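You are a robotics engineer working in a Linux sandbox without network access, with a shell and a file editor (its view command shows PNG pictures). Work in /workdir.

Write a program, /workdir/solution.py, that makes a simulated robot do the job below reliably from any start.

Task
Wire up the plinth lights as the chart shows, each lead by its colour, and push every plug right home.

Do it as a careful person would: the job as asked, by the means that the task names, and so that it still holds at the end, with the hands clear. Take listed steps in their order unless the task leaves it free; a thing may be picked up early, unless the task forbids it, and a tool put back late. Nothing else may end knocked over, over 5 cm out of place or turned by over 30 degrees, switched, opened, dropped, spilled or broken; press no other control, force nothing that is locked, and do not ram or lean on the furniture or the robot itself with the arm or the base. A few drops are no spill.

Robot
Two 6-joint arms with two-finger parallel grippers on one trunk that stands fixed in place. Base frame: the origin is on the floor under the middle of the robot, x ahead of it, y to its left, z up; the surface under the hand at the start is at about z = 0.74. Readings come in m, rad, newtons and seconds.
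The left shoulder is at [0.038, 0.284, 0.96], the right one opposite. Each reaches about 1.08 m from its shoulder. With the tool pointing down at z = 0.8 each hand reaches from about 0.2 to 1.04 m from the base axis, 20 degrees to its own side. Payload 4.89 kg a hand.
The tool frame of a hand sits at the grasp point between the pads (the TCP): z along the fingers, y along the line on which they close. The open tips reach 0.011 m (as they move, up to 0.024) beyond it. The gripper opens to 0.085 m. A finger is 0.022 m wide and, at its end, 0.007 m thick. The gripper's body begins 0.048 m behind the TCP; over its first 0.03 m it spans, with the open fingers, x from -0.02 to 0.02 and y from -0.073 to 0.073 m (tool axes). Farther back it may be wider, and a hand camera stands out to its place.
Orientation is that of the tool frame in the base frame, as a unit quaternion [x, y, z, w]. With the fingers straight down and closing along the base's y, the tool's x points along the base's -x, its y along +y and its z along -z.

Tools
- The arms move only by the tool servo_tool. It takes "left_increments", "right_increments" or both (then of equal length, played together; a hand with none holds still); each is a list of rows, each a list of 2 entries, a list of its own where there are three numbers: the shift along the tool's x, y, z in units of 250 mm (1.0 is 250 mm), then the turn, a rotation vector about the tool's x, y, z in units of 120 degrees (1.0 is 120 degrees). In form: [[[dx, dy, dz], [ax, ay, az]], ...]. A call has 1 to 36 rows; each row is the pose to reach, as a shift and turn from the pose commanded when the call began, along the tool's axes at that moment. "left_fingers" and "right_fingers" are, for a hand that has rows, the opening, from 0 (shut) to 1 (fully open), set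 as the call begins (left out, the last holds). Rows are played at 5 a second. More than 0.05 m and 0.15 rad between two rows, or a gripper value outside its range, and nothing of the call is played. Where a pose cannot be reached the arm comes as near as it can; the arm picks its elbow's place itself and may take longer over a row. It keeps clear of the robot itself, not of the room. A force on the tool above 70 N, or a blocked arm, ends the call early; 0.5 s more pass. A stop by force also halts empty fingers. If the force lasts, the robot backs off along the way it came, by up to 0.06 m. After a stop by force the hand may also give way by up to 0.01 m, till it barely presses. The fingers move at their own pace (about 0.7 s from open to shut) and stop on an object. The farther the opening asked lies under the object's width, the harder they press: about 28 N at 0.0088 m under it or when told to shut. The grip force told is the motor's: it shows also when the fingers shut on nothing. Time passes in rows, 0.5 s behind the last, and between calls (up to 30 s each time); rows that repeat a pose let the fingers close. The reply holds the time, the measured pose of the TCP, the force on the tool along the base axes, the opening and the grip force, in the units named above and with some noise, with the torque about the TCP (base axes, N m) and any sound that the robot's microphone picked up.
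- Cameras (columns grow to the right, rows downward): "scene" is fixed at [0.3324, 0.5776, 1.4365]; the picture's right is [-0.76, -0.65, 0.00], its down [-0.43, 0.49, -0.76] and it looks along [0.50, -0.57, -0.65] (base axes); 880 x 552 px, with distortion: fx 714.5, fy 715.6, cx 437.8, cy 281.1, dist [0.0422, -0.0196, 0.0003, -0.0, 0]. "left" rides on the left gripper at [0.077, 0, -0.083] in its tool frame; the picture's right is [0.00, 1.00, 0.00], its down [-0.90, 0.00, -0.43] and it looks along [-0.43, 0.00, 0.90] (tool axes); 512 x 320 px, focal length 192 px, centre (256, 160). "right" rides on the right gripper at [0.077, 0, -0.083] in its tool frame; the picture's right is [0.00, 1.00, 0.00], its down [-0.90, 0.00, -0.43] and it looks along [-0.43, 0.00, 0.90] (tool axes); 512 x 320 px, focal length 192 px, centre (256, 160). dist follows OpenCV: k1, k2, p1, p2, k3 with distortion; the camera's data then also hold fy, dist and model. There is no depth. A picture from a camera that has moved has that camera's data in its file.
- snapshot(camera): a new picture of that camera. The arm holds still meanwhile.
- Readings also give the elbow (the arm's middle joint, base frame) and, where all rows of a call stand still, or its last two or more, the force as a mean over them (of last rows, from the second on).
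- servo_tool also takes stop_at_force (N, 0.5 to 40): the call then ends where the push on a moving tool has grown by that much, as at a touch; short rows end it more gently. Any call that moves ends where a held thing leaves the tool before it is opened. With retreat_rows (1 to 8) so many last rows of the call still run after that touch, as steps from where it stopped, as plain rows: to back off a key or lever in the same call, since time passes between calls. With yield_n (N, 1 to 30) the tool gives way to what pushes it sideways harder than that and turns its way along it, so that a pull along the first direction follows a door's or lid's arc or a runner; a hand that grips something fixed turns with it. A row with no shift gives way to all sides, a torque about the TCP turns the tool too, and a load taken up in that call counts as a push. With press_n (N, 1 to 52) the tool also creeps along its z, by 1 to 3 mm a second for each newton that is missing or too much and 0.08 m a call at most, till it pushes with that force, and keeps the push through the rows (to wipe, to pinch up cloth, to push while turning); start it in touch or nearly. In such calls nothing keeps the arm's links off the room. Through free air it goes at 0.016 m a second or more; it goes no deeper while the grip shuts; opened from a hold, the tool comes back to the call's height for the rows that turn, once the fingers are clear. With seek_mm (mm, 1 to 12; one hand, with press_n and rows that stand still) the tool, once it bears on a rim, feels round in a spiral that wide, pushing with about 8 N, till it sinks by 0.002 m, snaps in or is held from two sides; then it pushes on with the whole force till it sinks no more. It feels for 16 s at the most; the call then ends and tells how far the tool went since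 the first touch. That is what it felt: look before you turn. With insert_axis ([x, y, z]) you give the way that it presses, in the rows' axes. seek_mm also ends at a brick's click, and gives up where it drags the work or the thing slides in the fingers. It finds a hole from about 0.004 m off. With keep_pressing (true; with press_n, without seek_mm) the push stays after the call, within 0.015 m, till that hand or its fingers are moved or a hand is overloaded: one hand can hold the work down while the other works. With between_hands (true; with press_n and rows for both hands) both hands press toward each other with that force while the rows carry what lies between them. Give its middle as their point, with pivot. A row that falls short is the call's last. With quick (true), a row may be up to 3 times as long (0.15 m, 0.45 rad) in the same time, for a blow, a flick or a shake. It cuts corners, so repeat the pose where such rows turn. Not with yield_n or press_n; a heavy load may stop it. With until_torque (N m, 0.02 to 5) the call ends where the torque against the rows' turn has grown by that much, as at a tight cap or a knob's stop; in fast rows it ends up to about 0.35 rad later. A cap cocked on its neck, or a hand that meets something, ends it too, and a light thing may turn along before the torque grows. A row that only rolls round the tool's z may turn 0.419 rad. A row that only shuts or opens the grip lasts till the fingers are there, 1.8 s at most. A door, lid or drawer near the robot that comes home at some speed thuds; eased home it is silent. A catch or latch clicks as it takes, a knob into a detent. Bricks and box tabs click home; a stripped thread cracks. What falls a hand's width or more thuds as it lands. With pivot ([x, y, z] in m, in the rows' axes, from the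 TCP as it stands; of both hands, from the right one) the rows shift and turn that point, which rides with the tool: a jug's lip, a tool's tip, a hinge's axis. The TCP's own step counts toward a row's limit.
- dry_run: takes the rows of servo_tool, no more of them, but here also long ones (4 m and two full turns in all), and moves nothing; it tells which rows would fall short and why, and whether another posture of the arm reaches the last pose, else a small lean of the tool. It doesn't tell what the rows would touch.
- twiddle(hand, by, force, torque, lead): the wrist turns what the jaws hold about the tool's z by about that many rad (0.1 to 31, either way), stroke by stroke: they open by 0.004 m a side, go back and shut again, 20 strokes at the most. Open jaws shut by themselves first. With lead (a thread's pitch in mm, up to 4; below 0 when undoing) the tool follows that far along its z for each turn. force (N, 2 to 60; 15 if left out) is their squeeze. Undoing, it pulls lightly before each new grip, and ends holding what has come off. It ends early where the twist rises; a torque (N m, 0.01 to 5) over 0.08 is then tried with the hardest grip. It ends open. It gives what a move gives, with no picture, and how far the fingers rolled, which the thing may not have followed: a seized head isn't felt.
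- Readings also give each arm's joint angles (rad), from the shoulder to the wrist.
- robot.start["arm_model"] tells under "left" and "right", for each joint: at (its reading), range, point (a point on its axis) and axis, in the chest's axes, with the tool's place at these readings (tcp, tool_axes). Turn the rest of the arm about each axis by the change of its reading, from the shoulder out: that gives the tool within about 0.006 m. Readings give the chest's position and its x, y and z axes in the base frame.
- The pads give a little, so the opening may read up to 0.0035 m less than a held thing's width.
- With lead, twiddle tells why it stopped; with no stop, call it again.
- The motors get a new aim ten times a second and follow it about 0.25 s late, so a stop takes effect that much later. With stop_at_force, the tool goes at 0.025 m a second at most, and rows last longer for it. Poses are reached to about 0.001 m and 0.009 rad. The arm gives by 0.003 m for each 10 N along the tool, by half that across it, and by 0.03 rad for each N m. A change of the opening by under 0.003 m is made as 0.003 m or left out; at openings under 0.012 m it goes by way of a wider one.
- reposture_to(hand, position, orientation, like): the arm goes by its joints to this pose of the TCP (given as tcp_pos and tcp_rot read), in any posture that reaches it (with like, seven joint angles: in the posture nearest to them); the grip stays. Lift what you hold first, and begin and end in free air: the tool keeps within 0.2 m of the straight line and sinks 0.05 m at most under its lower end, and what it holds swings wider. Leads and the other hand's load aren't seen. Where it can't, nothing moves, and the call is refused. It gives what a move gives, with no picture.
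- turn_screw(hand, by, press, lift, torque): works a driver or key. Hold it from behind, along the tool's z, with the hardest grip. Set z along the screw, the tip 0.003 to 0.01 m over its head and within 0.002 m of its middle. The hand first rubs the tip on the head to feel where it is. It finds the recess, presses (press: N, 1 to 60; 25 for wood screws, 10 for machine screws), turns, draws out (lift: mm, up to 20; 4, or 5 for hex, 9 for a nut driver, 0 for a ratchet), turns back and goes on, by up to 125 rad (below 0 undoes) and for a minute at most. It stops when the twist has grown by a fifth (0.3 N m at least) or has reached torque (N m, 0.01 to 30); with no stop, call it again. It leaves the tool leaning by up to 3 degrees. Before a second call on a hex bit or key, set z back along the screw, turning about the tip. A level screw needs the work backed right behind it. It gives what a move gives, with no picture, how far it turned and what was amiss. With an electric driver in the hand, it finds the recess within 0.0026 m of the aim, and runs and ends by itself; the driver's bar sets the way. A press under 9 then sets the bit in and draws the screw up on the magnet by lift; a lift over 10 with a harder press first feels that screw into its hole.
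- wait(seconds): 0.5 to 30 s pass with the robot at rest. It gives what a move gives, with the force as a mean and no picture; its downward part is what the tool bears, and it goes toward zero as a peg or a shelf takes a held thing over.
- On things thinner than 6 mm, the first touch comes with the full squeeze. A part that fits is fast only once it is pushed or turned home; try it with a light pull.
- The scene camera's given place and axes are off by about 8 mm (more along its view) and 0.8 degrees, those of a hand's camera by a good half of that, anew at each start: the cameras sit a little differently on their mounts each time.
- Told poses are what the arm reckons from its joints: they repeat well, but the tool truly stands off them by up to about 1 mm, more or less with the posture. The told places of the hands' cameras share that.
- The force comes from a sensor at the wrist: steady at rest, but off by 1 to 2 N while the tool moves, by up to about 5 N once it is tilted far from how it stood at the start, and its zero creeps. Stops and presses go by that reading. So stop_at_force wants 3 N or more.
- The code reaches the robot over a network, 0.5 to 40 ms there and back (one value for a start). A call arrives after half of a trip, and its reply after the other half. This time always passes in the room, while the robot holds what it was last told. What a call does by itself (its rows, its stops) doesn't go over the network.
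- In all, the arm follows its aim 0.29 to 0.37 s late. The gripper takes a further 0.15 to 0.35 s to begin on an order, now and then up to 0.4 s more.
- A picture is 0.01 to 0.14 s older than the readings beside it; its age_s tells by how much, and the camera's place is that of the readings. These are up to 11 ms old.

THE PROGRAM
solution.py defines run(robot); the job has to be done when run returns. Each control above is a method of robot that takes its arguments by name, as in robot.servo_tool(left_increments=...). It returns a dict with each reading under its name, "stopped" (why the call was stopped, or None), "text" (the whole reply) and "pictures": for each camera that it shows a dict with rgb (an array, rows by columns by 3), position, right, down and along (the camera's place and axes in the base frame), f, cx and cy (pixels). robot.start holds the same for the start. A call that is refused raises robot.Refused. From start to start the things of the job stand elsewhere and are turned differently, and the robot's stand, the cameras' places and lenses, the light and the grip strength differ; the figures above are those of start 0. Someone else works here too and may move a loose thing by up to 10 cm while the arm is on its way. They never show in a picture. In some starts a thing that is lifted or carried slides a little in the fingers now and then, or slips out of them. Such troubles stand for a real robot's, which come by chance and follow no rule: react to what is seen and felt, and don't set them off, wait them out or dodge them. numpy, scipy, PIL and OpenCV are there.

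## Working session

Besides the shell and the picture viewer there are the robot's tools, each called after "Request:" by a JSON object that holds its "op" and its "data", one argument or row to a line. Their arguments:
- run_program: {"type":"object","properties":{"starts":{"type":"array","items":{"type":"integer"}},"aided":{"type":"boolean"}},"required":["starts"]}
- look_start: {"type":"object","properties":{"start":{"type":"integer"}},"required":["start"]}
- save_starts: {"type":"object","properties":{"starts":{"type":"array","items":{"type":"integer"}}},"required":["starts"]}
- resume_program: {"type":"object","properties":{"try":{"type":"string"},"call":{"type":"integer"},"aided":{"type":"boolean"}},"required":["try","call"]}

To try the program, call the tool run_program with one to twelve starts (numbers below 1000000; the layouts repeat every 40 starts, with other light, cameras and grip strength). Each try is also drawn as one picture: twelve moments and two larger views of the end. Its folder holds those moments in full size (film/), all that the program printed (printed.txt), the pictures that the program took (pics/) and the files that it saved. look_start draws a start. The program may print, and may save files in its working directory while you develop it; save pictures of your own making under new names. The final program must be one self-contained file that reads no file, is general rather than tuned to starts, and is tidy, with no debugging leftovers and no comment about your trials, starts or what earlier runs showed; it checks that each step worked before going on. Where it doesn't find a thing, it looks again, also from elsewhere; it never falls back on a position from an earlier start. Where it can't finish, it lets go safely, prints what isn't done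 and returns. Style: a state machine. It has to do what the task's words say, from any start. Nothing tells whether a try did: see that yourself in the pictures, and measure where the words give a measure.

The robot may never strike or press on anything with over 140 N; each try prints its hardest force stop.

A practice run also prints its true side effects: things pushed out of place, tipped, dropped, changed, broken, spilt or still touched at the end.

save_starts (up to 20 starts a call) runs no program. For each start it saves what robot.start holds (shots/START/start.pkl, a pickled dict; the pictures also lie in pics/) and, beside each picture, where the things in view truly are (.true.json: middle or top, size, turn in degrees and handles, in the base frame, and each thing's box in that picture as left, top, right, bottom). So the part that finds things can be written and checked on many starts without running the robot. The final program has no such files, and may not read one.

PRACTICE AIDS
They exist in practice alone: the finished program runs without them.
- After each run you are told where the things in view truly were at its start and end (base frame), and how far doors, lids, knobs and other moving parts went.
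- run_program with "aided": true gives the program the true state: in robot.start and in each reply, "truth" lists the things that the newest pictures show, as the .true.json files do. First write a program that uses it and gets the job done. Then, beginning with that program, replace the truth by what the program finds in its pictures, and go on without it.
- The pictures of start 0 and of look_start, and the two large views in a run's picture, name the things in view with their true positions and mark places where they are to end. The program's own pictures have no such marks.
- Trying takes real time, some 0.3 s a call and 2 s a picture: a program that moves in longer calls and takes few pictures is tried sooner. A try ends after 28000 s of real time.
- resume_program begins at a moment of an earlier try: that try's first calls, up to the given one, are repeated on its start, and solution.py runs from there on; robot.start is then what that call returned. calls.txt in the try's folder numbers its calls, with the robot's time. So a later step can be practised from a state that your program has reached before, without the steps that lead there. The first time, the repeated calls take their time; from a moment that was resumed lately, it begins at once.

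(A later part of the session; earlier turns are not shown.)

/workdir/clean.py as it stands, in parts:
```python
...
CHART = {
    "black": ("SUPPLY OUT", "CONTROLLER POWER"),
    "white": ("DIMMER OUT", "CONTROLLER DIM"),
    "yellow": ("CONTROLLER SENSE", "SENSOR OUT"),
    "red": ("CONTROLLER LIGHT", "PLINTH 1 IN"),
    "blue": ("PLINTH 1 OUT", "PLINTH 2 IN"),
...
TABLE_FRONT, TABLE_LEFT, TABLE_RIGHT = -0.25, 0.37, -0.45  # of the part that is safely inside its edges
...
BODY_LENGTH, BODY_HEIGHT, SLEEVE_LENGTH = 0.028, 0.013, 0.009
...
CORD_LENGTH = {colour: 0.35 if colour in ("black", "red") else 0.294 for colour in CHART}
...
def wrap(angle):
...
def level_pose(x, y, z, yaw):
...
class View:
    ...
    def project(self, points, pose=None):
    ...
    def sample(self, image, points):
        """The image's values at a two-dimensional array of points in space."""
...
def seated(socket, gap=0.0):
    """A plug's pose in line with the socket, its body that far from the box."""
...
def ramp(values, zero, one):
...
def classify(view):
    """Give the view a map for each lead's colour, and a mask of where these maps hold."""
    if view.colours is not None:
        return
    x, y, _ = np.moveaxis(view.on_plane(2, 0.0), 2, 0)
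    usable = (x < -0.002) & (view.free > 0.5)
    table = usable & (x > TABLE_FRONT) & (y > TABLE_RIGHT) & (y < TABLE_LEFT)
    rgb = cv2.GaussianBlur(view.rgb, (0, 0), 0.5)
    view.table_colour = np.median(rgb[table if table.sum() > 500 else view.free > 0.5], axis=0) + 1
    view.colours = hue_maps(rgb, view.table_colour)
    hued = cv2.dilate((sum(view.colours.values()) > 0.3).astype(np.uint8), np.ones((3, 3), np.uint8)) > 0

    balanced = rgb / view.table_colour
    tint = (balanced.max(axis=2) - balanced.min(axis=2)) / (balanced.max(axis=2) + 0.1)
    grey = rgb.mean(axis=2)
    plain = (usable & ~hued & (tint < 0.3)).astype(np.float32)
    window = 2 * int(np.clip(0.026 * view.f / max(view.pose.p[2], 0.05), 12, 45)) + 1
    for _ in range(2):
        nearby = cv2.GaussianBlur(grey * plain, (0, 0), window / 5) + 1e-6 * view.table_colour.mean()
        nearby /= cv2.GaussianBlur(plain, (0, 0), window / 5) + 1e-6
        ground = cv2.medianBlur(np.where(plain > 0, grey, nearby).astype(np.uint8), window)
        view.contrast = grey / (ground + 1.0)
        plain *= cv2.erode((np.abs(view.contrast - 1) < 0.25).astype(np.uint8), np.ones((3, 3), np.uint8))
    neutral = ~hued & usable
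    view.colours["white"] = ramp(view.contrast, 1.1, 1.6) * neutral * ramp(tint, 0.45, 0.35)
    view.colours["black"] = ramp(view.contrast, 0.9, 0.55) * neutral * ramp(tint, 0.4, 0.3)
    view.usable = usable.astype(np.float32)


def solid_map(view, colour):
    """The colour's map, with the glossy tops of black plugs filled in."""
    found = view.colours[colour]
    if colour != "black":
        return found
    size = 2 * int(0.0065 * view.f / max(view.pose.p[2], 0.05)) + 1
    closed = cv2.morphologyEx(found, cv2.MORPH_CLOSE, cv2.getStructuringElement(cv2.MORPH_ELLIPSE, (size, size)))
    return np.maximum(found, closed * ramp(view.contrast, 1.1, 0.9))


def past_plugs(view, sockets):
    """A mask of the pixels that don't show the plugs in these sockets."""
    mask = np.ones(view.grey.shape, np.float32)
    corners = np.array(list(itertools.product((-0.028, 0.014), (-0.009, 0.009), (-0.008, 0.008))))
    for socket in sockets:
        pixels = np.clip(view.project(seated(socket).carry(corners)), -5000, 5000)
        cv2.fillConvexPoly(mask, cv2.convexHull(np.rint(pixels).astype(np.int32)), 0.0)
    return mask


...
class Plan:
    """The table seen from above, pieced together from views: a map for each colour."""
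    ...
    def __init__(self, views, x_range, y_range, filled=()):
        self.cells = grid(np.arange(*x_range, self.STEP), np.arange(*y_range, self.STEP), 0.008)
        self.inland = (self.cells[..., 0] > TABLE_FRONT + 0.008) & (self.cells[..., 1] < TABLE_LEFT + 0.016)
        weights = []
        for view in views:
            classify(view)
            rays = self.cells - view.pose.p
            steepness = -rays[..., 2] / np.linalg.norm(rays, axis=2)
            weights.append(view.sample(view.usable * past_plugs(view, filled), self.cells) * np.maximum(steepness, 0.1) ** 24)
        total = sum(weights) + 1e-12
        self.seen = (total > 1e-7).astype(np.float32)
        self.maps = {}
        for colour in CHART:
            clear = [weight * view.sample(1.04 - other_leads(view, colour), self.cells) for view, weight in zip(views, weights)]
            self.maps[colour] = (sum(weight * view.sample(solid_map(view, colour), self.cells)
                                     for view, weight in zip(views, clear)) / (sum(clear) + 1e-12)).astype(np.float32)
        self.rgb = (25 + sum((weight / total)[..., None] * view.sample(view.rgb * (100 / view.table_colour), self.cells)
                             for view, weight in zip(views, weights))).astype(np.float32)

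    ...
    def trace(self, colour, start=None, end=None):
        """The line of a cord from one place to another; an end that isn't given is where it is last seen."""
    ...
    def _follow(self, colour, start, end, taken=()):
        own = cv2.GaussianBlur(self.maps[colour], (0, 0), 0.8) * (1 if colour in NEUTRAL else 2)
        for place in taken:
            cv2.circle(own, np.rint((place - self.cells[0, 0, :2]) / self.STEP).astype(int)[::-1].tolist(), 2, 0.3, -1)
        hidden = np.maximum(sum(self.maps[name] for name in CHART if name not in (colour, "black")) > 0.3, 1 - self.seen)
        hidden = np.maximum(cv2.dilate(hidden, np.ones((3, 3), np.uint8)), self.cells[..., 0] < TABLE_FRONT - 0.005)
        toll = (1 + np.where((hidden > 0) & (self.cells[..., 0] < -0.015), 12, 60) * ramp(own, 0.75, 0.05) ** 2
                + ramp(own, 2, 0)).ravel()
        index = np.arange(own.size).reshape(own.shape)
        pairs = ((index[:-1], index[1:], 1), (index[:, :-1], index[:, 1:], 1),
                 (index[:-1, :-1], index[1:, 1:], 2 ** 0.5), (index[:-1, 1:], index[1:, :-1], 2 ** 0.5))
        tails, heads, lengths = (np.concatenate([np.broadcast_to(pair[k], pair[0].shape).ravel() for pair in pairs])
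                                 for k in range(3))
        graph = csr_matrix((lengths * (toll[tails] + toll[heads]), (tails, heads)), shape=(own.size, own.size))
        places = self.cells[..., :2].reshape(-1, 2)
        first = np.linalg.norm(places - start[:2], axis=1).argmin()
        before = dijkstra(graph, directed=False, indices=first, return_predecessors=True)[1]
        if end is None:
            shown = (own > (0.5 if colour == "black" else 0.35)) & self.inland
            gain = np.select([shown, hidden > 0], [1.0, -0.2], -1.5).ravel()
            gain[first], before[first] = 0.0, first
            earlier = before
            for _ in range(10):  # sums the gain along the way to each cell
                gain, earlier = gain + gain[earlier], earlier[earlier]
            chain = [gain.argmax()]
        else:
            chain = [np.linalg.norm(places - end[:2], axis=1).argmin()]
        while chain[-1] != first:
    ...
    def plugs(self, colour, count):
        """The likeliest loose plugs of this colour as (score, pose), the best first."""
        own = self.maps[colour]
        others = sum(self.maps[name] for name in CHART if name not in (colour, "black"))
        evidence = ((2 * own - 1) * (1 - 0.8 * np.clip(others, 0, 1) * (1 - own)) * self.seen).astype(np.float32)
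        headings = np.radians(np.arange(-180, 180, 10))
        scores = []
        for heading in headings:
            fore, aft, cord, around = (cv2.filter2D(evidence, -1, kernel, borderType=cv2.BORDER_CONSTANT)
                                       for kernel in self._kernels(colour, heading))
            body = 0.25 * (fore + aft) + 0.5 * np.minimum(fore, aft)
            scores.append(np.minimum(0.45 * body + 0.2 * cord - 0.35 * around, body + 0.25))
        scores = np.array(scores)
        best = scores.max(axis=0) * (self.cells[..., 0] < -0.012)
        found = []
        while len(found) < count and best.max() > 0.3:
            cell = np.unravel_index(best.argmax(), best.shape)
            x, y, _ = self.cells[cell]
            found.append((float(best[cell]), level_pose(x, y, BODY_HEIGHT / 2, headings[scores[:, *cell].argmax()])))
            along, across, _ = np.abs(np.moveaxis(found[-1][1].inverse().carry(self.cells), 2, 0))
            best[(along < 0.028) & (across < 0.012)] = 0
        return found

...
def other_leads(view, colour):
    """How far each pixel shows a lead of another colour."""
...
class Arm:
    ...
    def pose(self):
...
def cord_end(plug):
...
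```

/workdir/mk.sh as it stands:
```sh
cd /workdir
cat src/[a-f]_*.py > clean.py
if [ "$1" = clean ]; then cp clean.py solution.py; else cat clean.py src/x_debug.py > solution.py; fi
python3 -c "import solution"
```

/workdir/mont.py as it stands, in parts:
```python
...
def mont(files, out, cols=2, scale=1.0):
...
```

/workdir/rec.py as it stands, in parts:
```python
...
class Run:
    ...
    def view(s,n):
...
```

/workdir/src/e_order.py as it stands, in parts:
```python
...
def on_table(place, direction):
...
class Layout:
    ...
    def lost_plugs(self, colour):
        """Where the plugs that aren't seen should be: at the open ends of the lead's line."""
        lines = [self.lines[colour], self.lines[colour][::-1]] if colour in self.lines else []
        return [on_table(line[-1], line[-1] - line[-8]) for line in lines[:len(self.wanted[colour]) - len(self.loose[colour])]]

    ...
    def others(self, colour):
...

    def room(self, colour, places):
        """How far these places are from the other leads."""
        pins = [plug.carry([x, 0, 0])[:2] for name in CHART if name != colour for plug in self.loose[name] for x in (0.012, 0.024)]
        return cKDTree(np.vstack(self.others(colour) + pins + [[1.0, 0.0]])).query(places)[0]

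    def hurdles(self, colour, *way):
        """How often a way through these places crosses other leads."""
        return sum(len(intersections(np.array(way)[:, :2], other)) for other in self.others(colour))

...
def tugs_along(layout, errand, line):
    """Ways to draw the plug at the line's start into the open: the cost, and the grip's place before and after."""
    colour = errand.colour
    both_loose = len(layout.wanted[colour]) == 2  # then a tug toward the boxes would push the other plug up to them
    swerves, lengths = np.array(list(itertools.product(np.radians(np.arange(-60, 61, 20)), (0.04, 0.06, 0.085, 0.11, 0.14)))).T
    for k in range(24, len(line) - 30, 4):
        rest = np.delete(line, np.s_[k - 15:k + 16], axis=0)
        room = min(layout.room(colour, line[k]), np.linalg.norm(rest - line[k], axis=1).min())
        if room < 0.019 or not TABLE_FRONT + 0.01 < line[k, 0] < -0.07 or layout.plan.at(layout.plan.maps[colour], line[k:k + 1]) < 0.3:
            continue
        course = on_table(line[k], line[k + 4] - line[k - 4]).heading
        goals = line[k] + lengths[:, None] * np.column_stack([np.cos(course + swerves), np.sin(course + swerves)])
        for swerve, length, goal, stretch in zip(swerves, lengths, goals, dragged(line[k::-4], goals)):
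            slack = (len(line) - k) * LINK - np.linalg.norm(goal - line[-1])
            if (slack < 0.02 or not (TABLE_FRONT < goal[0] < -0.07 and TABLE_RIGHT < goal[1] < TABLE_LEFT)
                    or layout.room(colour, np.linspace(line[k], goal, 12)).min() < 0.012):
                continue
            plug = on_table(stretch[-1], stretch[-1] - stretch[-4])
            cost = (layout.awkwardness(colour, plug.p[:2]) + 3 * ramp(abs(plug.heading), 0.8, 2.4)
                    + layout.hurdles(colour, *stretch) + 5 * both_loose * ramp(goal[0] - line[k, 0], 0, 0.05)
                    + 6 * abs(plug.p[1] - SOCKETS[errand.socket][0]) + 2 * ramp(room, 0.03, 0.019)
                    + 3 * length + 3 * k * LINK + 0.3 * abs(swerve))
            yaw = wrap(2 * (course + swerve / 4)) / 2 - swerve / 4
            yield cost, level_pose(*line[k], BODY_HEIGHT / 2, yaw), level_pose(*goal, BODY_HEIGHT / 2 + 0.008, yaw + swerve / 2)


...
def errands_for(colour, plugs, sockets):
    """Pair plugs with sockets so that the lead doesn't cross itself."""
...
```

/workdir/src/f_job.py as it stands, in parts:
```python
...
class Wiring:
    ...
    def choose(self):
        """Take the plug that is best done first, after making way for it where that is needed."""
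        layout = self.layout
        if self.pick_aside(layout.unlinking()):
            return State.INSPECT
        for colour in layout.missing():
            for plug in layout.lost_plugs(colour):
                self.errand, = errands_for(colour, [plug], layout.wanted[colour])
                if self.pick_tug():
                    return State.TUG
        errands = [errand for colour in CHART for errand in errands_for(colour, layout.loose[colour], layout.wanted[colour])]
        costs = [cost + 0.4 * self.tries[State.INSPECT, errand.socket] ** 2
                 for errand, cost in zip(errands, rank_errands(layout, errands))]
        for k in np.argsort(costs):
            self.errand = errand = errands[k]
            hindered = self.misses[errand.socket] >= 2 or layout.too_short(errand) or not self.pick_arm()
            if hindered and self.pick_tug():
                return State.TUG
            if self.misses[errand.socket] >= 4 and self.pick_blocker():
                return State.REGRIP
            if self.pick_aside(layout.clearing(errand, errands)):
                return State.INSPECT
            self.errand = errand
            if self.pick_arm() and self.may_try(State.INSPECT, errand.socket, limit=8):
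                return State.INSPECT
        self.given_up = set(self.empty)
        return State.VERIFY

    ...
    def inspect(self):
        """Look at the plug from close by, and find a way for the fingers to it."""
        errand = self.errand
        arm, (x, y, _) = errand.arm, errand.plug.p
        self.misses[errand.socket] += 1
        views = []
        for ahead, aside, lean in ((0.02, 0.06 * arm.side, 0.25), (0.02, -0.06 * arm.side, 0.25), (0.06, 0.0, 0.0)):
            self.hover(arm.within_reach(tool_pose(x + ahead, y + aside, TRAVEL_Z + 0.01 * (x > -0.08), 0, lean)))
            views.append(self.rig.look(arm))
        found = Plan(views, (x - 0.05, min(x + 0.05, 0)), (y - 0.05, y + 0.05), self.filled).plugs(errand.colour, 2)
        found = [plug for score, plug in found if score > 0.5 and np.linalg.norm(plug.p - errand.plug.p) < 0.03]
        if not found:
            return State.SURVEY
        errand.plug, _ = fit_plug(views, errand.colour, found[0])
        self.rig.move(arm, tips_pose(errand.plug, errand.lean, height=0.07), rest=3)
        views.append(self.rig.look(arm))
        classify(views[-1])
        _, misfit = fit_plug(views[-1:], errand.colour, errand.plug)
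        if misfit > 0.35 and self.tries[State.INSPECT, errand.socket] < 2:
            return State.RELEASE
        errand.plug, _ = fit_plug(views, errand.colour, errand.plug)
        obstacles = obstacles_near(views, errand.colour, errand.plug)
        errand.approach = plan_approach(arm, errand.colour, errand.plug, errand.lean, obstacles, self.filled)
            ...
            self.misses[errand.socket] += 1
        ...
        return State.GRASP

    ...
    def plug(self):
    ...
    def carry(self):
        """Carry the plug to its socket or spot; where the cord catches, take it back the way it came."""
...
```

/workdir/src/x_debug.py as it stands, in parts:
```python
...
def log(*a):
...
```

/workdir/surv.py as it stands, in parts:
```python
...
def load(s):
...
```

```bash
cd /workdir && python3 odd.py '022*' | grep -v "black -> POWER.*veri regr" | cut -c1-190 | head -70; grep -E "^choose" runs/022_start30/log.txt | cut -c1-150
```

```text
== 022_start30 14 episodes Not done: the white plug is not home in DIMMER OUT.
  125 white -> DIMMER OUT left plug [-84, 307] 30deg | surv insp surv insp surv insp gras carr ente push pres | snap | misfit 9.00 
  185 yellow -> [-85, -50] 0deg right plug [-48, -65] 0deg | surv insp gras carr put_ |  |  [[0,0,2]] cost 0.0 
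  390 blue -> PLINTH 2 IN right plug [-88, -345.6] 6deg tug [-174, -344] -> [-239, -399] | surv tug | MISSING |  
  503 choose[521-520] -> VERIFY (0.0s) | surv veri regr pres | MISSING |  bla:3.7/0.23
== 022_start31 14 episodes 
  89 white -> DIMMER OUT left plug [-153, 230] 10deg | surv insp |  |  [[10,0,2],[0,0,2]] cost 6.0 
  144 white -> DIMMER OUT left plug [-139, 244] 50deg tug [-182, 185] -> [-235, 157] | surv tug |  |  
== 022_start32 15 episodes 
  89 white -> DIM left plug [-75, 293] 10deg | surv insp |  |  [[0,-23,16],[0,0,16],[0,0,5]] cost 12.7 
  397 white -> DIM left plug [-75, 293] 10deg tug [-177, 279] -> [-244, 366] | surv tug |  |  
== 022_start33 17 episodes 
  227 yellow -> SENSOR OUT right plug [-90, -89] 15deg tug [-222, -83] -> [-241, -118] | surv tug | MISSING |  
  478 green -> PLINTH 2 OUT right plug [-148, -174] 0deg tug [-194, -197] -> [-216, -231] | surv tug |  |  
  493 green -> PLINTH 2 OUT right plug [-174, -201] 40deg | surv insp |  |  [[-10,0,2],[0,0,2]] back 0.045 cost 6.3 
  509 green -> PLINTH 2 OUT right plug [-175, -203] 40deg tug [-201, -242] -> [-165, -346] | surv tug |  |  
== 022_start34 15 episodes 
  164 red -> [-85, 81] 0deg left plug [-46, 71] -10deg | surv insp gras carr put_ |  |  [[0,0,2]] cost 0.0 
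  225 red -> [-85, 14] 0deg right plug [-54, -0] -10deg | surv insp gras carr put_ |  |  [[0,0,2]] cost 0.0 
== 022_start35 15 episodes 
  89 white -> DIM left plug [-82, 293] -20deg | surv insp |  |  [[44,0,2],[44,0,2],[0,0,2]] cost 6.2 
  432 white -> DIM left plug [-82, 292] -20deg tug [-135, 311] -> [-192, 330] | surv tug |  |  
== 022_start36 15 episodes 
  16 black -> [-85, 190] 0deg left plug [-37, 190] -20deg | surv insp gras carr put_ |  |  [[0,0,2]] cost 0.0 
  452 green -> PLINTH 2 OUT right plug [-147, -173] -10deg tug [-193, -201] -> [-146, -332] | surv tug |  |  
== 022_start37 14 episodes 
  162 blue -> [-85, -304] 0deg right plug [-52, -309] -10deg | surv insp gras carr put_ |  |  [[0,0,2]] cost 0.0 
== 022_start38 13 episodes 
== 022_start39 16 episodes 
  126 white -> DIMMER OUT left plug [-72, 319] 40deg | surv insp |  |  [[15,23,16],[0,0,16],[0,0,5]] cost 6.3 
  324 green -> [-85, -179] 0deg right plug [-58, -174] -20deg | surv insp gras carr put_ |  |  [[0,0,2]] cost 0.0 
  515 yellow -> SENSOR OUT left plug [-14, -21] 0deg | veri regr pres |  |  
== 022_start68 14 episodes 
  16 yellow -> [-92.2, 31.1] 30deg right plug [-64, -77] -20deg | surv insp gras carr put_ |  |  [[0,0,2]] cost 0.0 
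== 022_start90 16 episodes 
  276 red -> LIGHT left plug [-55, 59] 30deg | surv insp |  |  [[-15,38,15],[-3,0,15],[-3,0,5]] back 0.050 cost 22.7 
  292 red -> LIGHT right plug [-57, 58] 30deg tug [-190, -2] -> [-209, -85] | surv tug |  |  
  460 blue -> PLINTH 2 IN right plug [-88, -357] -60deg tug [-155, -238] -> [-159, -98] | surv tug |  |  
choose[22-21] -> INSPECT (0.1s) black -> SUPPLY OUT left lean 0.15 plug [-109.5, 179.5] 10deg
choose[59-58] -> INSPECT (0.0s) black -> CONTROLLER POWER left lean 0.15 plug [-96.0, 109.0] -50deg
choose[95-94] -> INSPECT (0.0s) white -> CONTROLLER DIM left lean 0.15 plug [-91.5, 233.5] 0deg
choose[131-130] -> INSPECT (0.0s) white -> DIMMER OUT left lean 0.15 plug [-84.0, 307.0] 30deg
choose[143-142] -> INSPECT (0.0s) white -> DIMMER OUT left lean 0.15 plug [-84.0, 307.0] 30deg
choose[155-154] -> INSPECT (0.0s) red -> CONTROLLER LIGHT left lean 0.15 plug [-100.5, 70.0] 20deg
choose[191-190] -> INSPECT (0.1s) yellow -> [-85.0, -50.0] 0deg right lean 0.15 plug [-48.0, -65.0] 0deg
choose[215-214] -> INSPECT (0.0s) red -> PLINTH 1 IN right lean 0.15 plug [-78.0, 1.0] 0deg
choose[251-250] -> INSPECT (0.0s) yellow -> CONTROLLER SENSE left lean 0.15 plug [-84.0, -50.0] 0deg
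choose[287-286] -> INSPECT (0.0s) yellow -> SENSOR OUT left lean 0.15 plug [-51.0, -132.5] -40deg
choose[324-323] -> INSPECT (0.0s) green -> PLINTH 3 IN right lean 0.15 plug [-73.5, -290.0] 0deg
choose[360-359] -> INSPECT (0.0s) green -> PLINTH 2 OUT right lean 0.15 plug [-75.0, -218.0] 30deg
choose[408-407] -> TUG (0.4s) blue -> PLINTH 2 IN right lean 0.0 plug [-88.5, -345.6] 6deg tug [-174.0, -344.0] -> [-239.0, -399.0]
choose[435-434] -> INSPECT (0.0s) blue -> PLINTH 1 OUT right lean 0.15 plug [-171.0, -366.5] 30deg
choose[472-471] -> INSPECT (0.0s) blue -> PLINTH 2 IN right lean 0.15 plug [-112.5, -375.5] -60deg
choose[521-520] -> VERIFY (0.0s) 
```

```bash
cd /workdir && python3 t9.py 022_start30:18 022_start30:91 022_start30:127 022_start30:392 022_start30:505 022_start30:511| cut -c1-200; cp v/a.png v/b.png; python3 rec.py 022_start30 3 1 132 134 136
```

```text
022_start30:18 INSPECT ('black', 'SUPPLY OUT', 'left') [] 6.2
022_start30:91 INSPECT ('white', 'CONTROLLER DIM', 'left') [] 5.0
022_start30:127 INSPECT ('white', 'DIMMER OUT', 'left') [] 5.1
022_start30:392 TUG ('blue', 'PLINTH 2 IN', 'right') ['blue'] 2.8
022_start30:505 VERIFY ('white', 'DIMMER OUT', None) ['white'] 2.0
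022_start30:511 VERIFY ('white', 'DIMMER OUT', None) ['white'] 2.1
```

View /workdir/v/b.png

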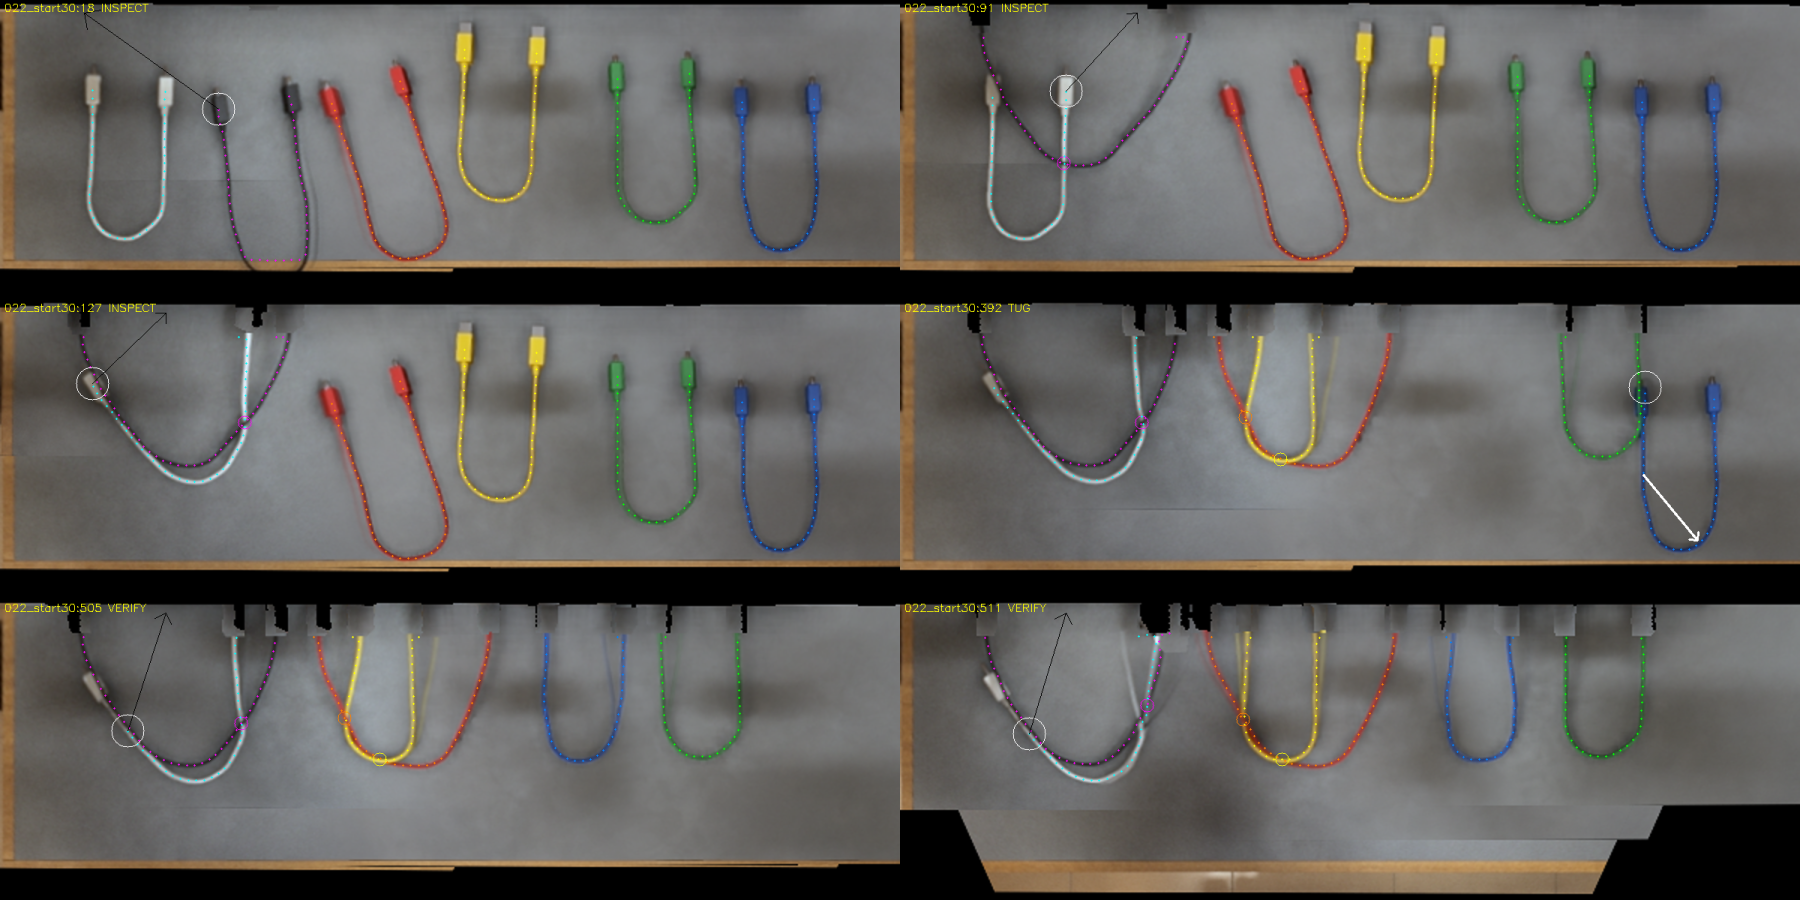

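View /workdir/v/a.png

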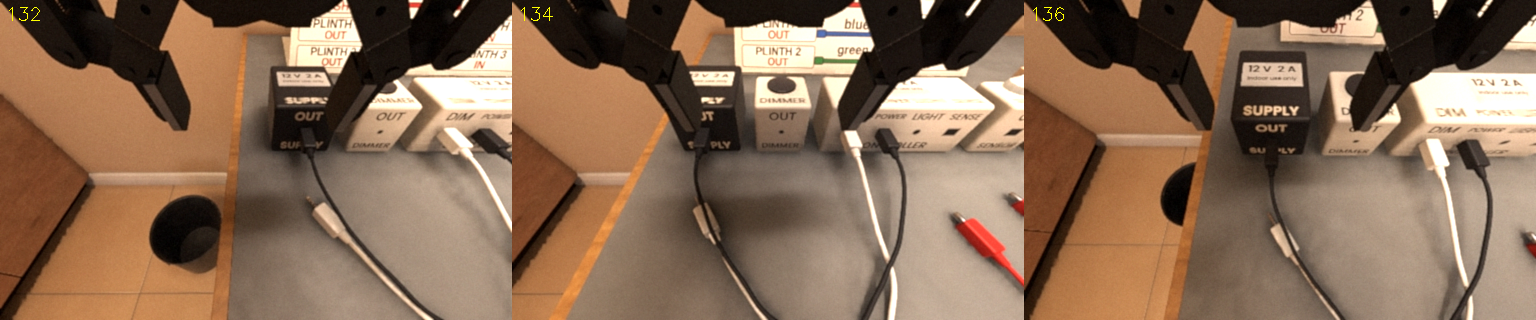

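```bash
cd /workdir && cat > t11.py <<'E'
from rec import *
ims=[]
for a in sys.argv[1:]:
    d,n,x,y=a.split(':'); r=Run(d); v=r.view(int(n)); S.classify(v)
    c=v.project([float(x)/1000,float(y)/1000,0.008]).round().astype(int); h=45
    def cut(im):
        im=im if im.ndim==3 else im[...,None].repeat(3,2)
        return cv2.resize(cv2.getRectSubPix(np.clip(im,0,255).astype(np.uint8),(2*h,2*h),(float(c[0]),float(c[1])))[::-1,::-1],None,fx=3,fy=3,interpolation=cv2.INTER_NEAREST)
    rgb=cv2.GaussianBlur(v.rgb,(0,0),0.5); b=rgb/v.table_colour; tint=(b.max(2)-b.min(2))/(b.max(2)+0.1)
    print(a,'table',v.table_colour,'rgb',rgb[c[1],c[0]].round(),'contrast',v.contrast[c[1],c[0]].round(2),'tint',tint[c[1],c[0]].round(2),{k:round(float(m[c[1],c[0]]),2) for k,m in v.colours.items()})
    ims.append(np.hstack([cut(v.rgb[...,::-1]*1.3),cut(v.colours['white']*255),cut(sum(v.colours[k] for k in('red','yellow'))*255)]))
mont(ims,'v/a.png',2,1)
E
python3 t11.py 022_start30:132:-85:304 022_start30:134:-85:304 022_start30:136:-85:304 022_start30:507:-85:304 022_start30:510:-85:304 022_start30:519:-85:304 | cut -c1-230
```

```text
022_start30:132:-85:304 table [117.11801  101.298965  87.5319  ] rgb [172. 146. 121.] contrast 1.74 tint 0.05 {'red': 0.0, 'yellow': 0.0, 'green': 0.0, 'blue': 0.0, 'white': 1.0, 'black': 0.0}
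022_start30:134:-85:304 table [110.476456  93.05711   79.165825] rgb [47. 33. 22.] contrast 0.63 tint 0.28 {'red': 0.0, 'yellow': 0.01, 'green': 0.0, 'blue': 0.0, 'white': 0.0, 'black': 0.0}
022_start30:136:-85:304 table [112.393875  97.44112   84.09485 ] rgb [142. 119.  96.] contrast 1.7 tint 0.08 {'red': 0.0, 'yellow': 0.0, 'green': 0.0, 'blue': 0.0, 'white': 1.0, 'black': 0.0}
022_start30:507:-85:304 table [123.320854 105.5506    90.14566 ] rgb [131. 107.  84.] contrast 1.76 tint 0.11 {'red': 0.0, 'yellow': 0.0, 'green': 0.0, 'blue': 0.0, 'white': 1.0, 'black': 0.0}
022_start30:510:-85:304 table [125.20316 105.55973  89.48996] rgb [160. 133. 103.] contrast 1.72 tint 0.09 {'red': 0.0, 'yellow': 0.0, 'green': 0.0, 'blue': 0.0, 'white': 1.0, 'black': 0.0}
022_start30:519:-85:304 table [132.98807  113.79724   98.107155] rgb [103.  82.  64.] contrast 1.04 tint 0.13 {'red': 0.0, 'yellow': 0.0, 'green': 0.0, 'blue': 0.0, 'white': 0.0, 'black': 0.0}
```

View /workdir/v/a.png

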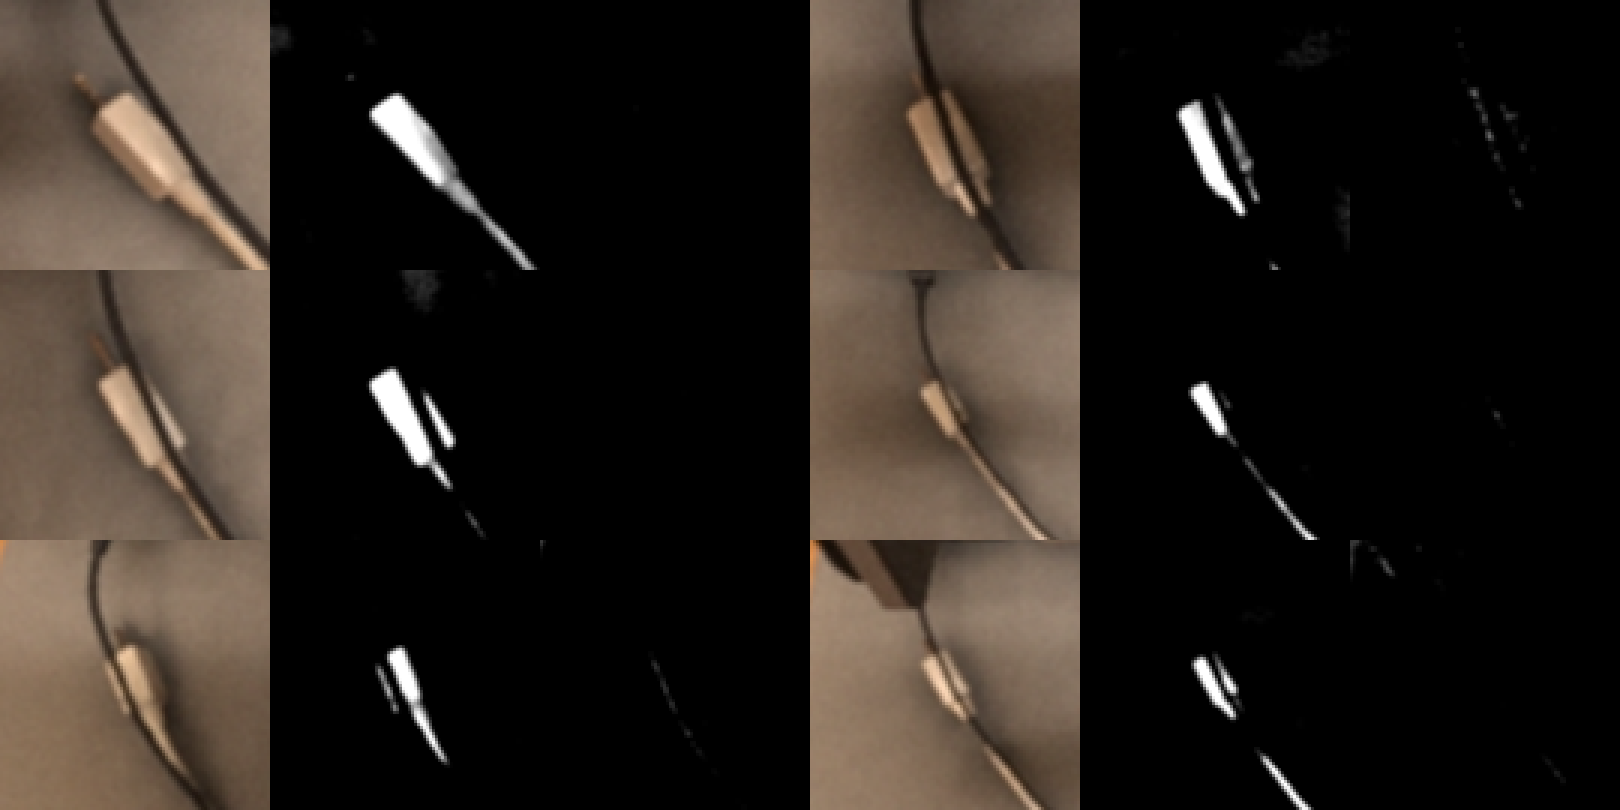

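```bash
cd /workdir && cp clean.py clean_old.py && python3 - <<'E'
p='src/b_plugs.py'; s=open(p).read()
old=s[s.index("def solid_map"):s.index("def past_plugs")]
s=s.replace(old,'''def closed(view, image, radius):
    """The view's image with dark gaps filled in, up to that radius on the table."""
    size = 2 * int(radius * view.f / max(view.pose.p[2], 0.05)) + 1
    return cv2.morphologyEx(image, cv2.MORPH_CLOSE, cv2.getStructuringElement(cv2.MORPH_ELLIPSE, (size, size)))


def solid_map(view, colour):
    """The colour's map, with the glossy tops of black plugs filled in."""
    found = view.colours[colour]
    if colour != "black":
        return found
    return np.maximum(found, closed(view, found, 0.0065) * ramp(view.contrast, 1.1, 0.9))


def hiding(view, colour):
    """How far each pixel may hide this lead. A black cord across a white plug shows only as a streak."""
    if colour != "white":
        return other_leads(view, colour)
    return np.maximum(other_leads(view, colour), ramp(view.contrast / (closed(view, view.contrast, 0.0065) + 0.01), 0.8, 0.62))


''')
s=s.replace('''        self.maps = {}
        for colour in CHART:
            clear = [weight * view.sample(1.04 - other_leads(view, colour), self.cells) for view, weight in zip(views, weights)]
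''','''        self.maps, self.hidden = {}, {}
        for colour in CHART:
            clear = [weight * view.sample(1.04 - hiding(view, colour), self.cells) for view, weight in zip(views, weights)]
            self.hidden[colour] = np.clip(1.04 - sum(clear) / total, 0, 1).astype(np.float32)
''')
s=s.replace('''        hidden = np.maximum(sum(self.maps[name] for name in CHART if name not in (colour, "black")) > 0.3, 1 - self.seen)
        hidden = np.maximum(cv2.dilate(hidden, np.ones((3, 3), np.uint8)), self.cells[..., 0] < TABLE_FRONT - 0.005)
        toll = (1 + np.where((hidden > 0) & (self.cells[..., 0] < -0.015), 12, 60)''','''        hidden = (cv2.dilate(self.hidden[colour], np.ones((3, 3), np.uint8)) > 0.3) | (self.cells[..., 0] < TABLE_FRONT - 0.005)
        toll = (1 + np.where(hidden & (self.cells[..., 0] < -0.015), 12, 60)''')
s=s.replace("np.select([shown, hidden > 0]","np.select([shown, hidden]")
s=s.replace('''        others = sum(self.maps[name] for name in CHART if name not in (colour, "black"))
        evidence = ((2 * own - 1) * (1 - 0.8 * np.clip(others, 0, 1) * (1 - own)) * self.seen).astype(np.float32)
''','''        evidence = ((2 * own - 1) * (1 - 0.8 * self.hidden[colour] * (1 - own)) * self.seen).astype(np.float32)
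''')
open(p,'w').write(s)
E
sh mk.sh
cat > sc2.py <<'E'
from surv import *
import clean_old as O
def items(pat):
    out=[]
    for d in sorted(glob.glob('/workdir/runs/'+pat)):
        for l in open(d+'/log.txt'):
            m=re.match(r'survey\[(\d+)-(\d+)',l)
            if m: out.append((d.split('/')[-1],int(m[1]),int(m[1])+5))
    return out
def one(s):
    r,views,empty,T=load(s); f=[k for k in S.SOCKETS if k not in empty]; out=[]
    for M in (O,S):
        P=M.Plan(views,(-0.3,0.0),(-0.5,0.4),f)
        for c,ks in S.CHART.items():
            w=sum(k in empty for k in ks)
            if w and len(T.get(c,[]))==w:
                F=P.plugs(c,w+1); ok=lambda p,q,yaw: np.linalg.norm(q[:2]-p.p[:2])<0.012 and abs(S.wrap(yaw-p.heading))<0.6
                for q,yaw in T[c]: out.append((M is S,s,c,'true',max([sc for sc,p in F if ok(p,q,yaw)]+[0])))
                out.append((M is S,s,c,'false',max([sc for sc,p in F if not any(ok(p,*t) for t in T[c])]+[0])))
                ends=[S.cord_end(S.seated(k)) for k in ks if k not in empty]+[p[:2] for p,_ in T[c]]
                l=P.trace(c,*ends); out.append((M is S,s,c,'len',len(l)*S.LINK/(S.CORD_LENGTH[c]+0.023*w)))
                out.append((M is S,s,c,'end',np.linalg.norm(P.trace(c,ends[0])[-1]-ends[1])))
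    return out
if __name__=='__main__':
    with mp.Pool() as pool: R=sum(pool.map(one,items(sys.argv[1])[::int(sys.argv[2])]),[])
    pickle.dump(R,open('sc2.pkl','wb'))
    for c in S.CHART:
        for new in (False,True):
            g=lambda k:np.array([x[4] for x in R if x[0]==new and x[2]==c and x[3]==k])
            if len(g('true')): print(c,new,len(g('true')),'true',np.percentile(g('true'),[0,2,5,10,50]).round(2),'n<.5',(g('true')<.5).sum(),'false',np.percentile(g('false'),[90,98,100]).round(2),'short',(g('len')<0.85).sum(),'end',(g('end')>0.035).sum())
E
python3 - <<'E'
from surv import *
import clean_old as O
r=Run('022_start30')
for a,b,xr,yr in ((125,130,(-0.3,0),(-0.5,0.4)),(503,508,(-0.3,0),(-0.5,0.4)),(503,520,(-0.3,0),(-0.5,0.4)),(131,136,(-0.134,-0.034),(0.257,0.357))):
    ns=[k for k in sorted(r.R) if a<=k<=b]; V=[r.view(k) for k in ns]; f=[k for k in S.SOCKETS if k not in r.R[ns[0]]['empty']]
    print(a,b,[[(round(sc,2),(p.p[:2]*1000).round().tolist()) for sc,p in M.Plan(V,xr,yr,f).plugs('white',2)] for M in (O,S)])
E
time python3 sc2.py '01[568]*' 3
```

```text
125 130 [[(0.55, [-84.0, 307.0])], [(0.55, [-84.0, 307.0])]]
503 508 [[(0.46, [-84.0, 307.0])], [(0.45, [-84.0, 307.0])]]
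503 520 [[(0.46, [-85.0, 306.0])], [(0.47, [-85.0, 306.0])]]
131 136 [[(0.43, [-84.0, 307.0])], [(0.51, [-87.0, 305.0])]]
Still running in the background as job /tmp/bash_jobs.1000/59f4d669565e (pid 5353).
```

```bash
cd /workdir && python3 - <<'E'
from surv import *
r=Run('022_start30'); ims=[]
for a,b in ((503,508),(503,520),(131,136)):
    ns=[k for k in sorted(r.R) if a<=k<=b]; V=[r.view(k) for k in ns]; f=[k for k in S.SOCKETS if k not in r.R[ns[0]]['empty']]
    P=S.Plan(V,(-0.15,-0.04),(0.24,0.35),f)
    g=lambda m:cv2.resize(np.clip(m,0,255).astype(np.uint8)[::-1,::-1],None,fx=4,fy=4,interpolation=cv2.INTER_NEAREST)
    ims.append(np.hstack([g((P.rgb[...,::-1]-25)*1.3),g(P.maps['white'][...,None].repeat(3,2)*255),g(P.hidden['white'][...,None].repeat(3,2)*255)]))
mont(ims,'v/a.png',2,1)
E
sleep 200; cat /tmp/bash_jobs.1000/59f4d669565e/stdout | tail -n +5
```

```text
black False 67 true [0.62 0.68 0.72 0.77 0.84] n<.5 0 false [0.58 0.61 0.61] short 0 end 1
black True 67 true [0.62 0.68 0.72 0.77 0.84] n<.5 0 false [0.58 0.61 0.61] short 0 end 1
white False 141 true [0.   0.   0.   0.   0.93] n<.5 16 false [0.35 0.41 0.42] short 4 end 22
white True 141 true [0.   0.   0.   0.   0.91] n<.5 16 false [0.36 0.42 0.43] short 4 end 17
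yellow False 220 true [0.   0.55 0.74 0.81 0.92] n<.5 4 false [0.41 0.62 0.7 ] short 13 end 2
yellow True 220 true [0.   0.55 0.74 0.81 0.92] n<.5 4 false [0.41 0.63 0.7 ] short 13 end 2
red False 183 true [0.38 0.56 0.7  0.89 0.93] n<.5 3 false [0.   0.38 0.44] short 4 end 3
red True 183 true [0.38 0.56 0.7  0.88 0.93] n<.5 3 false [0.   0.38 0.44] short 4 end 4
blue False 309 true [0.   0.73 0.91 0.94 0.96] n<.5 2 false [0.42 0.5  0.57] short 15 end 0
blue True 309 true [0.   0.73 0.91 0.94 0.96] n<.5 2 false [0.42 0.5  0.57] short 15 end 0
```

View /workdir/v/a.png

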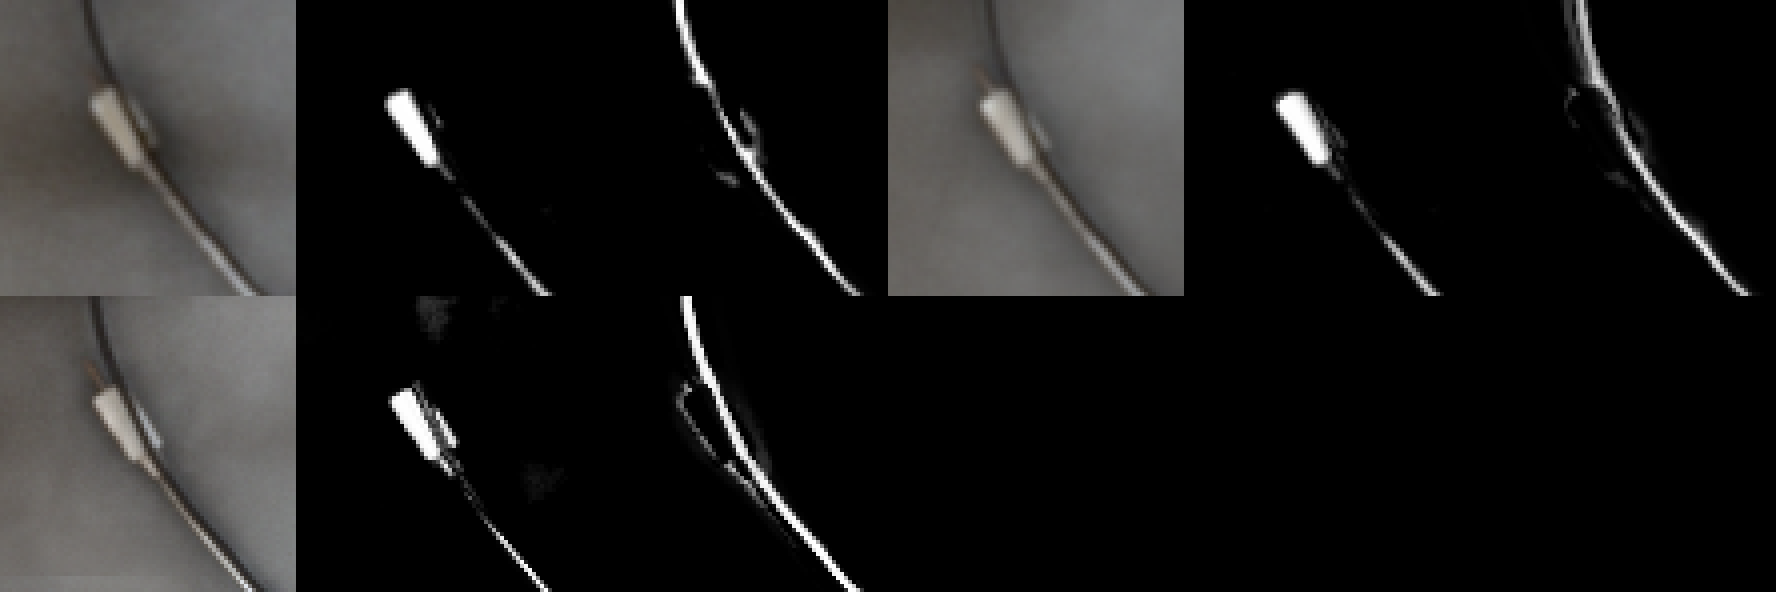

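```bash
cd /workdir && python3 - <<'E'
p='src/e_order.py'; s=open(p).read()
s=s.replace("return [on_table(line[-1], line[-1] - line[-8]) for line","return [on_table(line[-5], line[-3] - line[-12]) for line")
old=s[s.index("    def room(self"):s.index("    def hurdles")]
s=s.replace(old,'''    def other_points(self, colour):
        pins = [plug.carry([x, 0, 0])[:2] for name in CHART if name != colour for plug in self.loose[name] for x in (0.012, 0.024)]
        return np.vstack(self.others(colour) + pins + [[1.0, 0.0]])

    def room(self, colour, places):
        """How far these places are from the other leads."""
        return cKDTree(self.other_points(colour)).query(places)[0]

''')
s=s.replace('''        rest = np.delete(line, np.s_[k - 15:k + 16], axis=0)
        room = min(layout.room(colour, line[k]), np.linalg.norm(rest - line[k], axis=1).min())
        if room < 0.019 or''','''        offsets = line[k] - np.vstack([np.delete(line, np.s_[k - 15:k + 16], axis=0), layout.other_points(colour)])
        away = min(offsets, key=np.linalg.norm)
        room = np.linalg.norm(away)
        if room < 0.013 or''')
s=s.replace('''        course = on_table(line[k], line[k + 4] - line[k - 4]).heading
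''','''        grip = line[k] + away / room * max(0.019 - room, 0)  # so that a finger fits between two cords
        course = on_table(line[k], line[k + 4] - line[k - 4]).heading
''')
s=s.replace('''            if (slack < 0.02 or not (TABLE_FRONT < goal[0] < -0.07 and TABLE_RIGHT < goal[1] < TABLE_LEFT)
                    or layout.room(colour, np.linspace(line[k], goal, 12)).min() < 0.012):
''','''            if (slack < 0.02 or not (TABLE_FRONT < goal[0] < -0.07 and TABLE_RIGHT < goal[1] < TABLE_LEFT)
                    or layout.room(colour, np.linspace(line[k], goal, 12)).min() < 0.012):
''')
s=s.replace("2 * ramp(room, 0.03, 0.019)\n","2 * ramp(room, 0.03, 0.019)\n                    + 4 * ramp(room, 0.019, 0.013)",1).replace("0.013)                    + 3 * length","0.013) + 3 * length")
s=s.replace("yield cost, level_pose(*line[k], BODY_HEIGHT / 2, yaw)","yield cost, level_pose(*grip, BODY_HEIGHT / 2, yaw)")
open(p,'w').write(s)
p='src/f_job.py'; s=open(p).read()
s=s.replace('''        errands = [errand for colour in CHART for errand in errands_for(colour, layout.loose[colour], layout.wanted[colour])]
''','''        errands = [errand for colour in CHART
                   for errand in errands_for(colour, layout.loose[colour] + layout.lost_plugs(colour), layout.wanted[colour])]
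''')
s=s.replace("for score, plug in found if score > 0.5 and","for score, plug in found if score > 0.4 and")
open(p,'w').write(s)
E
sh mk.sh; sed -n '/^def tugs_along/,/^def plan_tugs/p' src/e_order.py;  python3 t9.py 022_start30:505 022_start30:511 022_start30:127:m 018_start50:95 | cut -c1-200
```

```text
def tugs_along(layout, errand, line):
    """Ways to draw the plug at the line's start into the open: the cost, and the grip's place before and after."""
    colour = errand.colour
    both_loose = len(layout.wanted[colour]) == 2  # then a tug toward the boxes would push the other plug up to them
    swerves, lengths = np.array(list(itertools.product(np.radians(np.arange(-60, 61, 20)), (0.04, 0.06, 0.085, 0.11, 0.14)))).T
    for k in range(24, len(line) - 30, 4):
        offsets = line[k] - np.vstack([np.delete(line, np.s_[k - 15:k + 16], axis=0), layout.other_points(colour)])
        away = min(offsets, key=np.linalg.norm)
        room = np.linalg.norm(away)
        if room < 0.013 or not TABLE_FRONT + 0.01 < line[k, 0] < -0.07 or layout.plan.at(layout.plan.maps[colour], line[k:k + 1]) < 0.3:
            continue
        grip = line[k] + away / room * max(0.019 - room, 0)  # so that a finger fits between two cords
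        course = on_table(line[k], line[k + 4] - line[k - 4]).heading
        goals = line[k] + lengths[:, None] * np.column_stack([np.cos(course + swerves), np.sin(course + swerves)])
        for swerve, length, goal, stretch in zip(swerves, lengths, goals, dragged(line[k::-4], goals)):
            slack = (len(line) - k) * LINK - np.linalg.norm(goal - line[-1])
            if (slack < 0.02 or not (TABLE_FRONT < goal[0] < -0.07 and TABLE_RIGHT < goal[1] < TABLE_LEFT)
                    or layout.room(colour, np.linspace(line[k], goal, 12)).min() < 0.012):
                continue
            plug = on_table(stretch[-1], stretch[-1] - stretch[-4])
            cost = (layout.awkwardness(colour, plug.p[:2]) + 3 * ramp(abs(plug.heading), 0.8, 2.4)
                    + layout.hurdles(colour, *stretch) + 5 * both_loose * ramp(goal[0] - line[k, 0], 0, 0.05)
                    + 6 * abs(plug.p[1] - SOCKETS[errand.socket][0]) + 2 * ramp(room, 0.03, 0.019)
                    + 4 * ramp(room, 0.019, 0.013) + 3 * length + 3 * k * LINK + 0.3 * abs(swerve))
            yaw = wrap(2 * (course + swerve / 4)) / 2 - swerve / 4
            yield cost, level_pose(*grip, BODY_HEIGHT / 2, yaw), level_pose(*goal, BODY_HEIGHT / 2 + 0.008, yaw + swerve / 2)


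def plan_tugs(layout, errand, earlier):
022_start30:505 TUG ('white', 'DIMMER OUT', 'left') ['white'] 1.7
022_start30:511 INSPECT ('white', 'DIMMER OUT', 'left') [] 1.5
022_start30:127:m TUG ('white', 'DIMMER OUT', 'left') [] 5.9
018_start50:95 TUG ('white', 'CONTROLLER DIM', 'left') ['white'] 6.5
```

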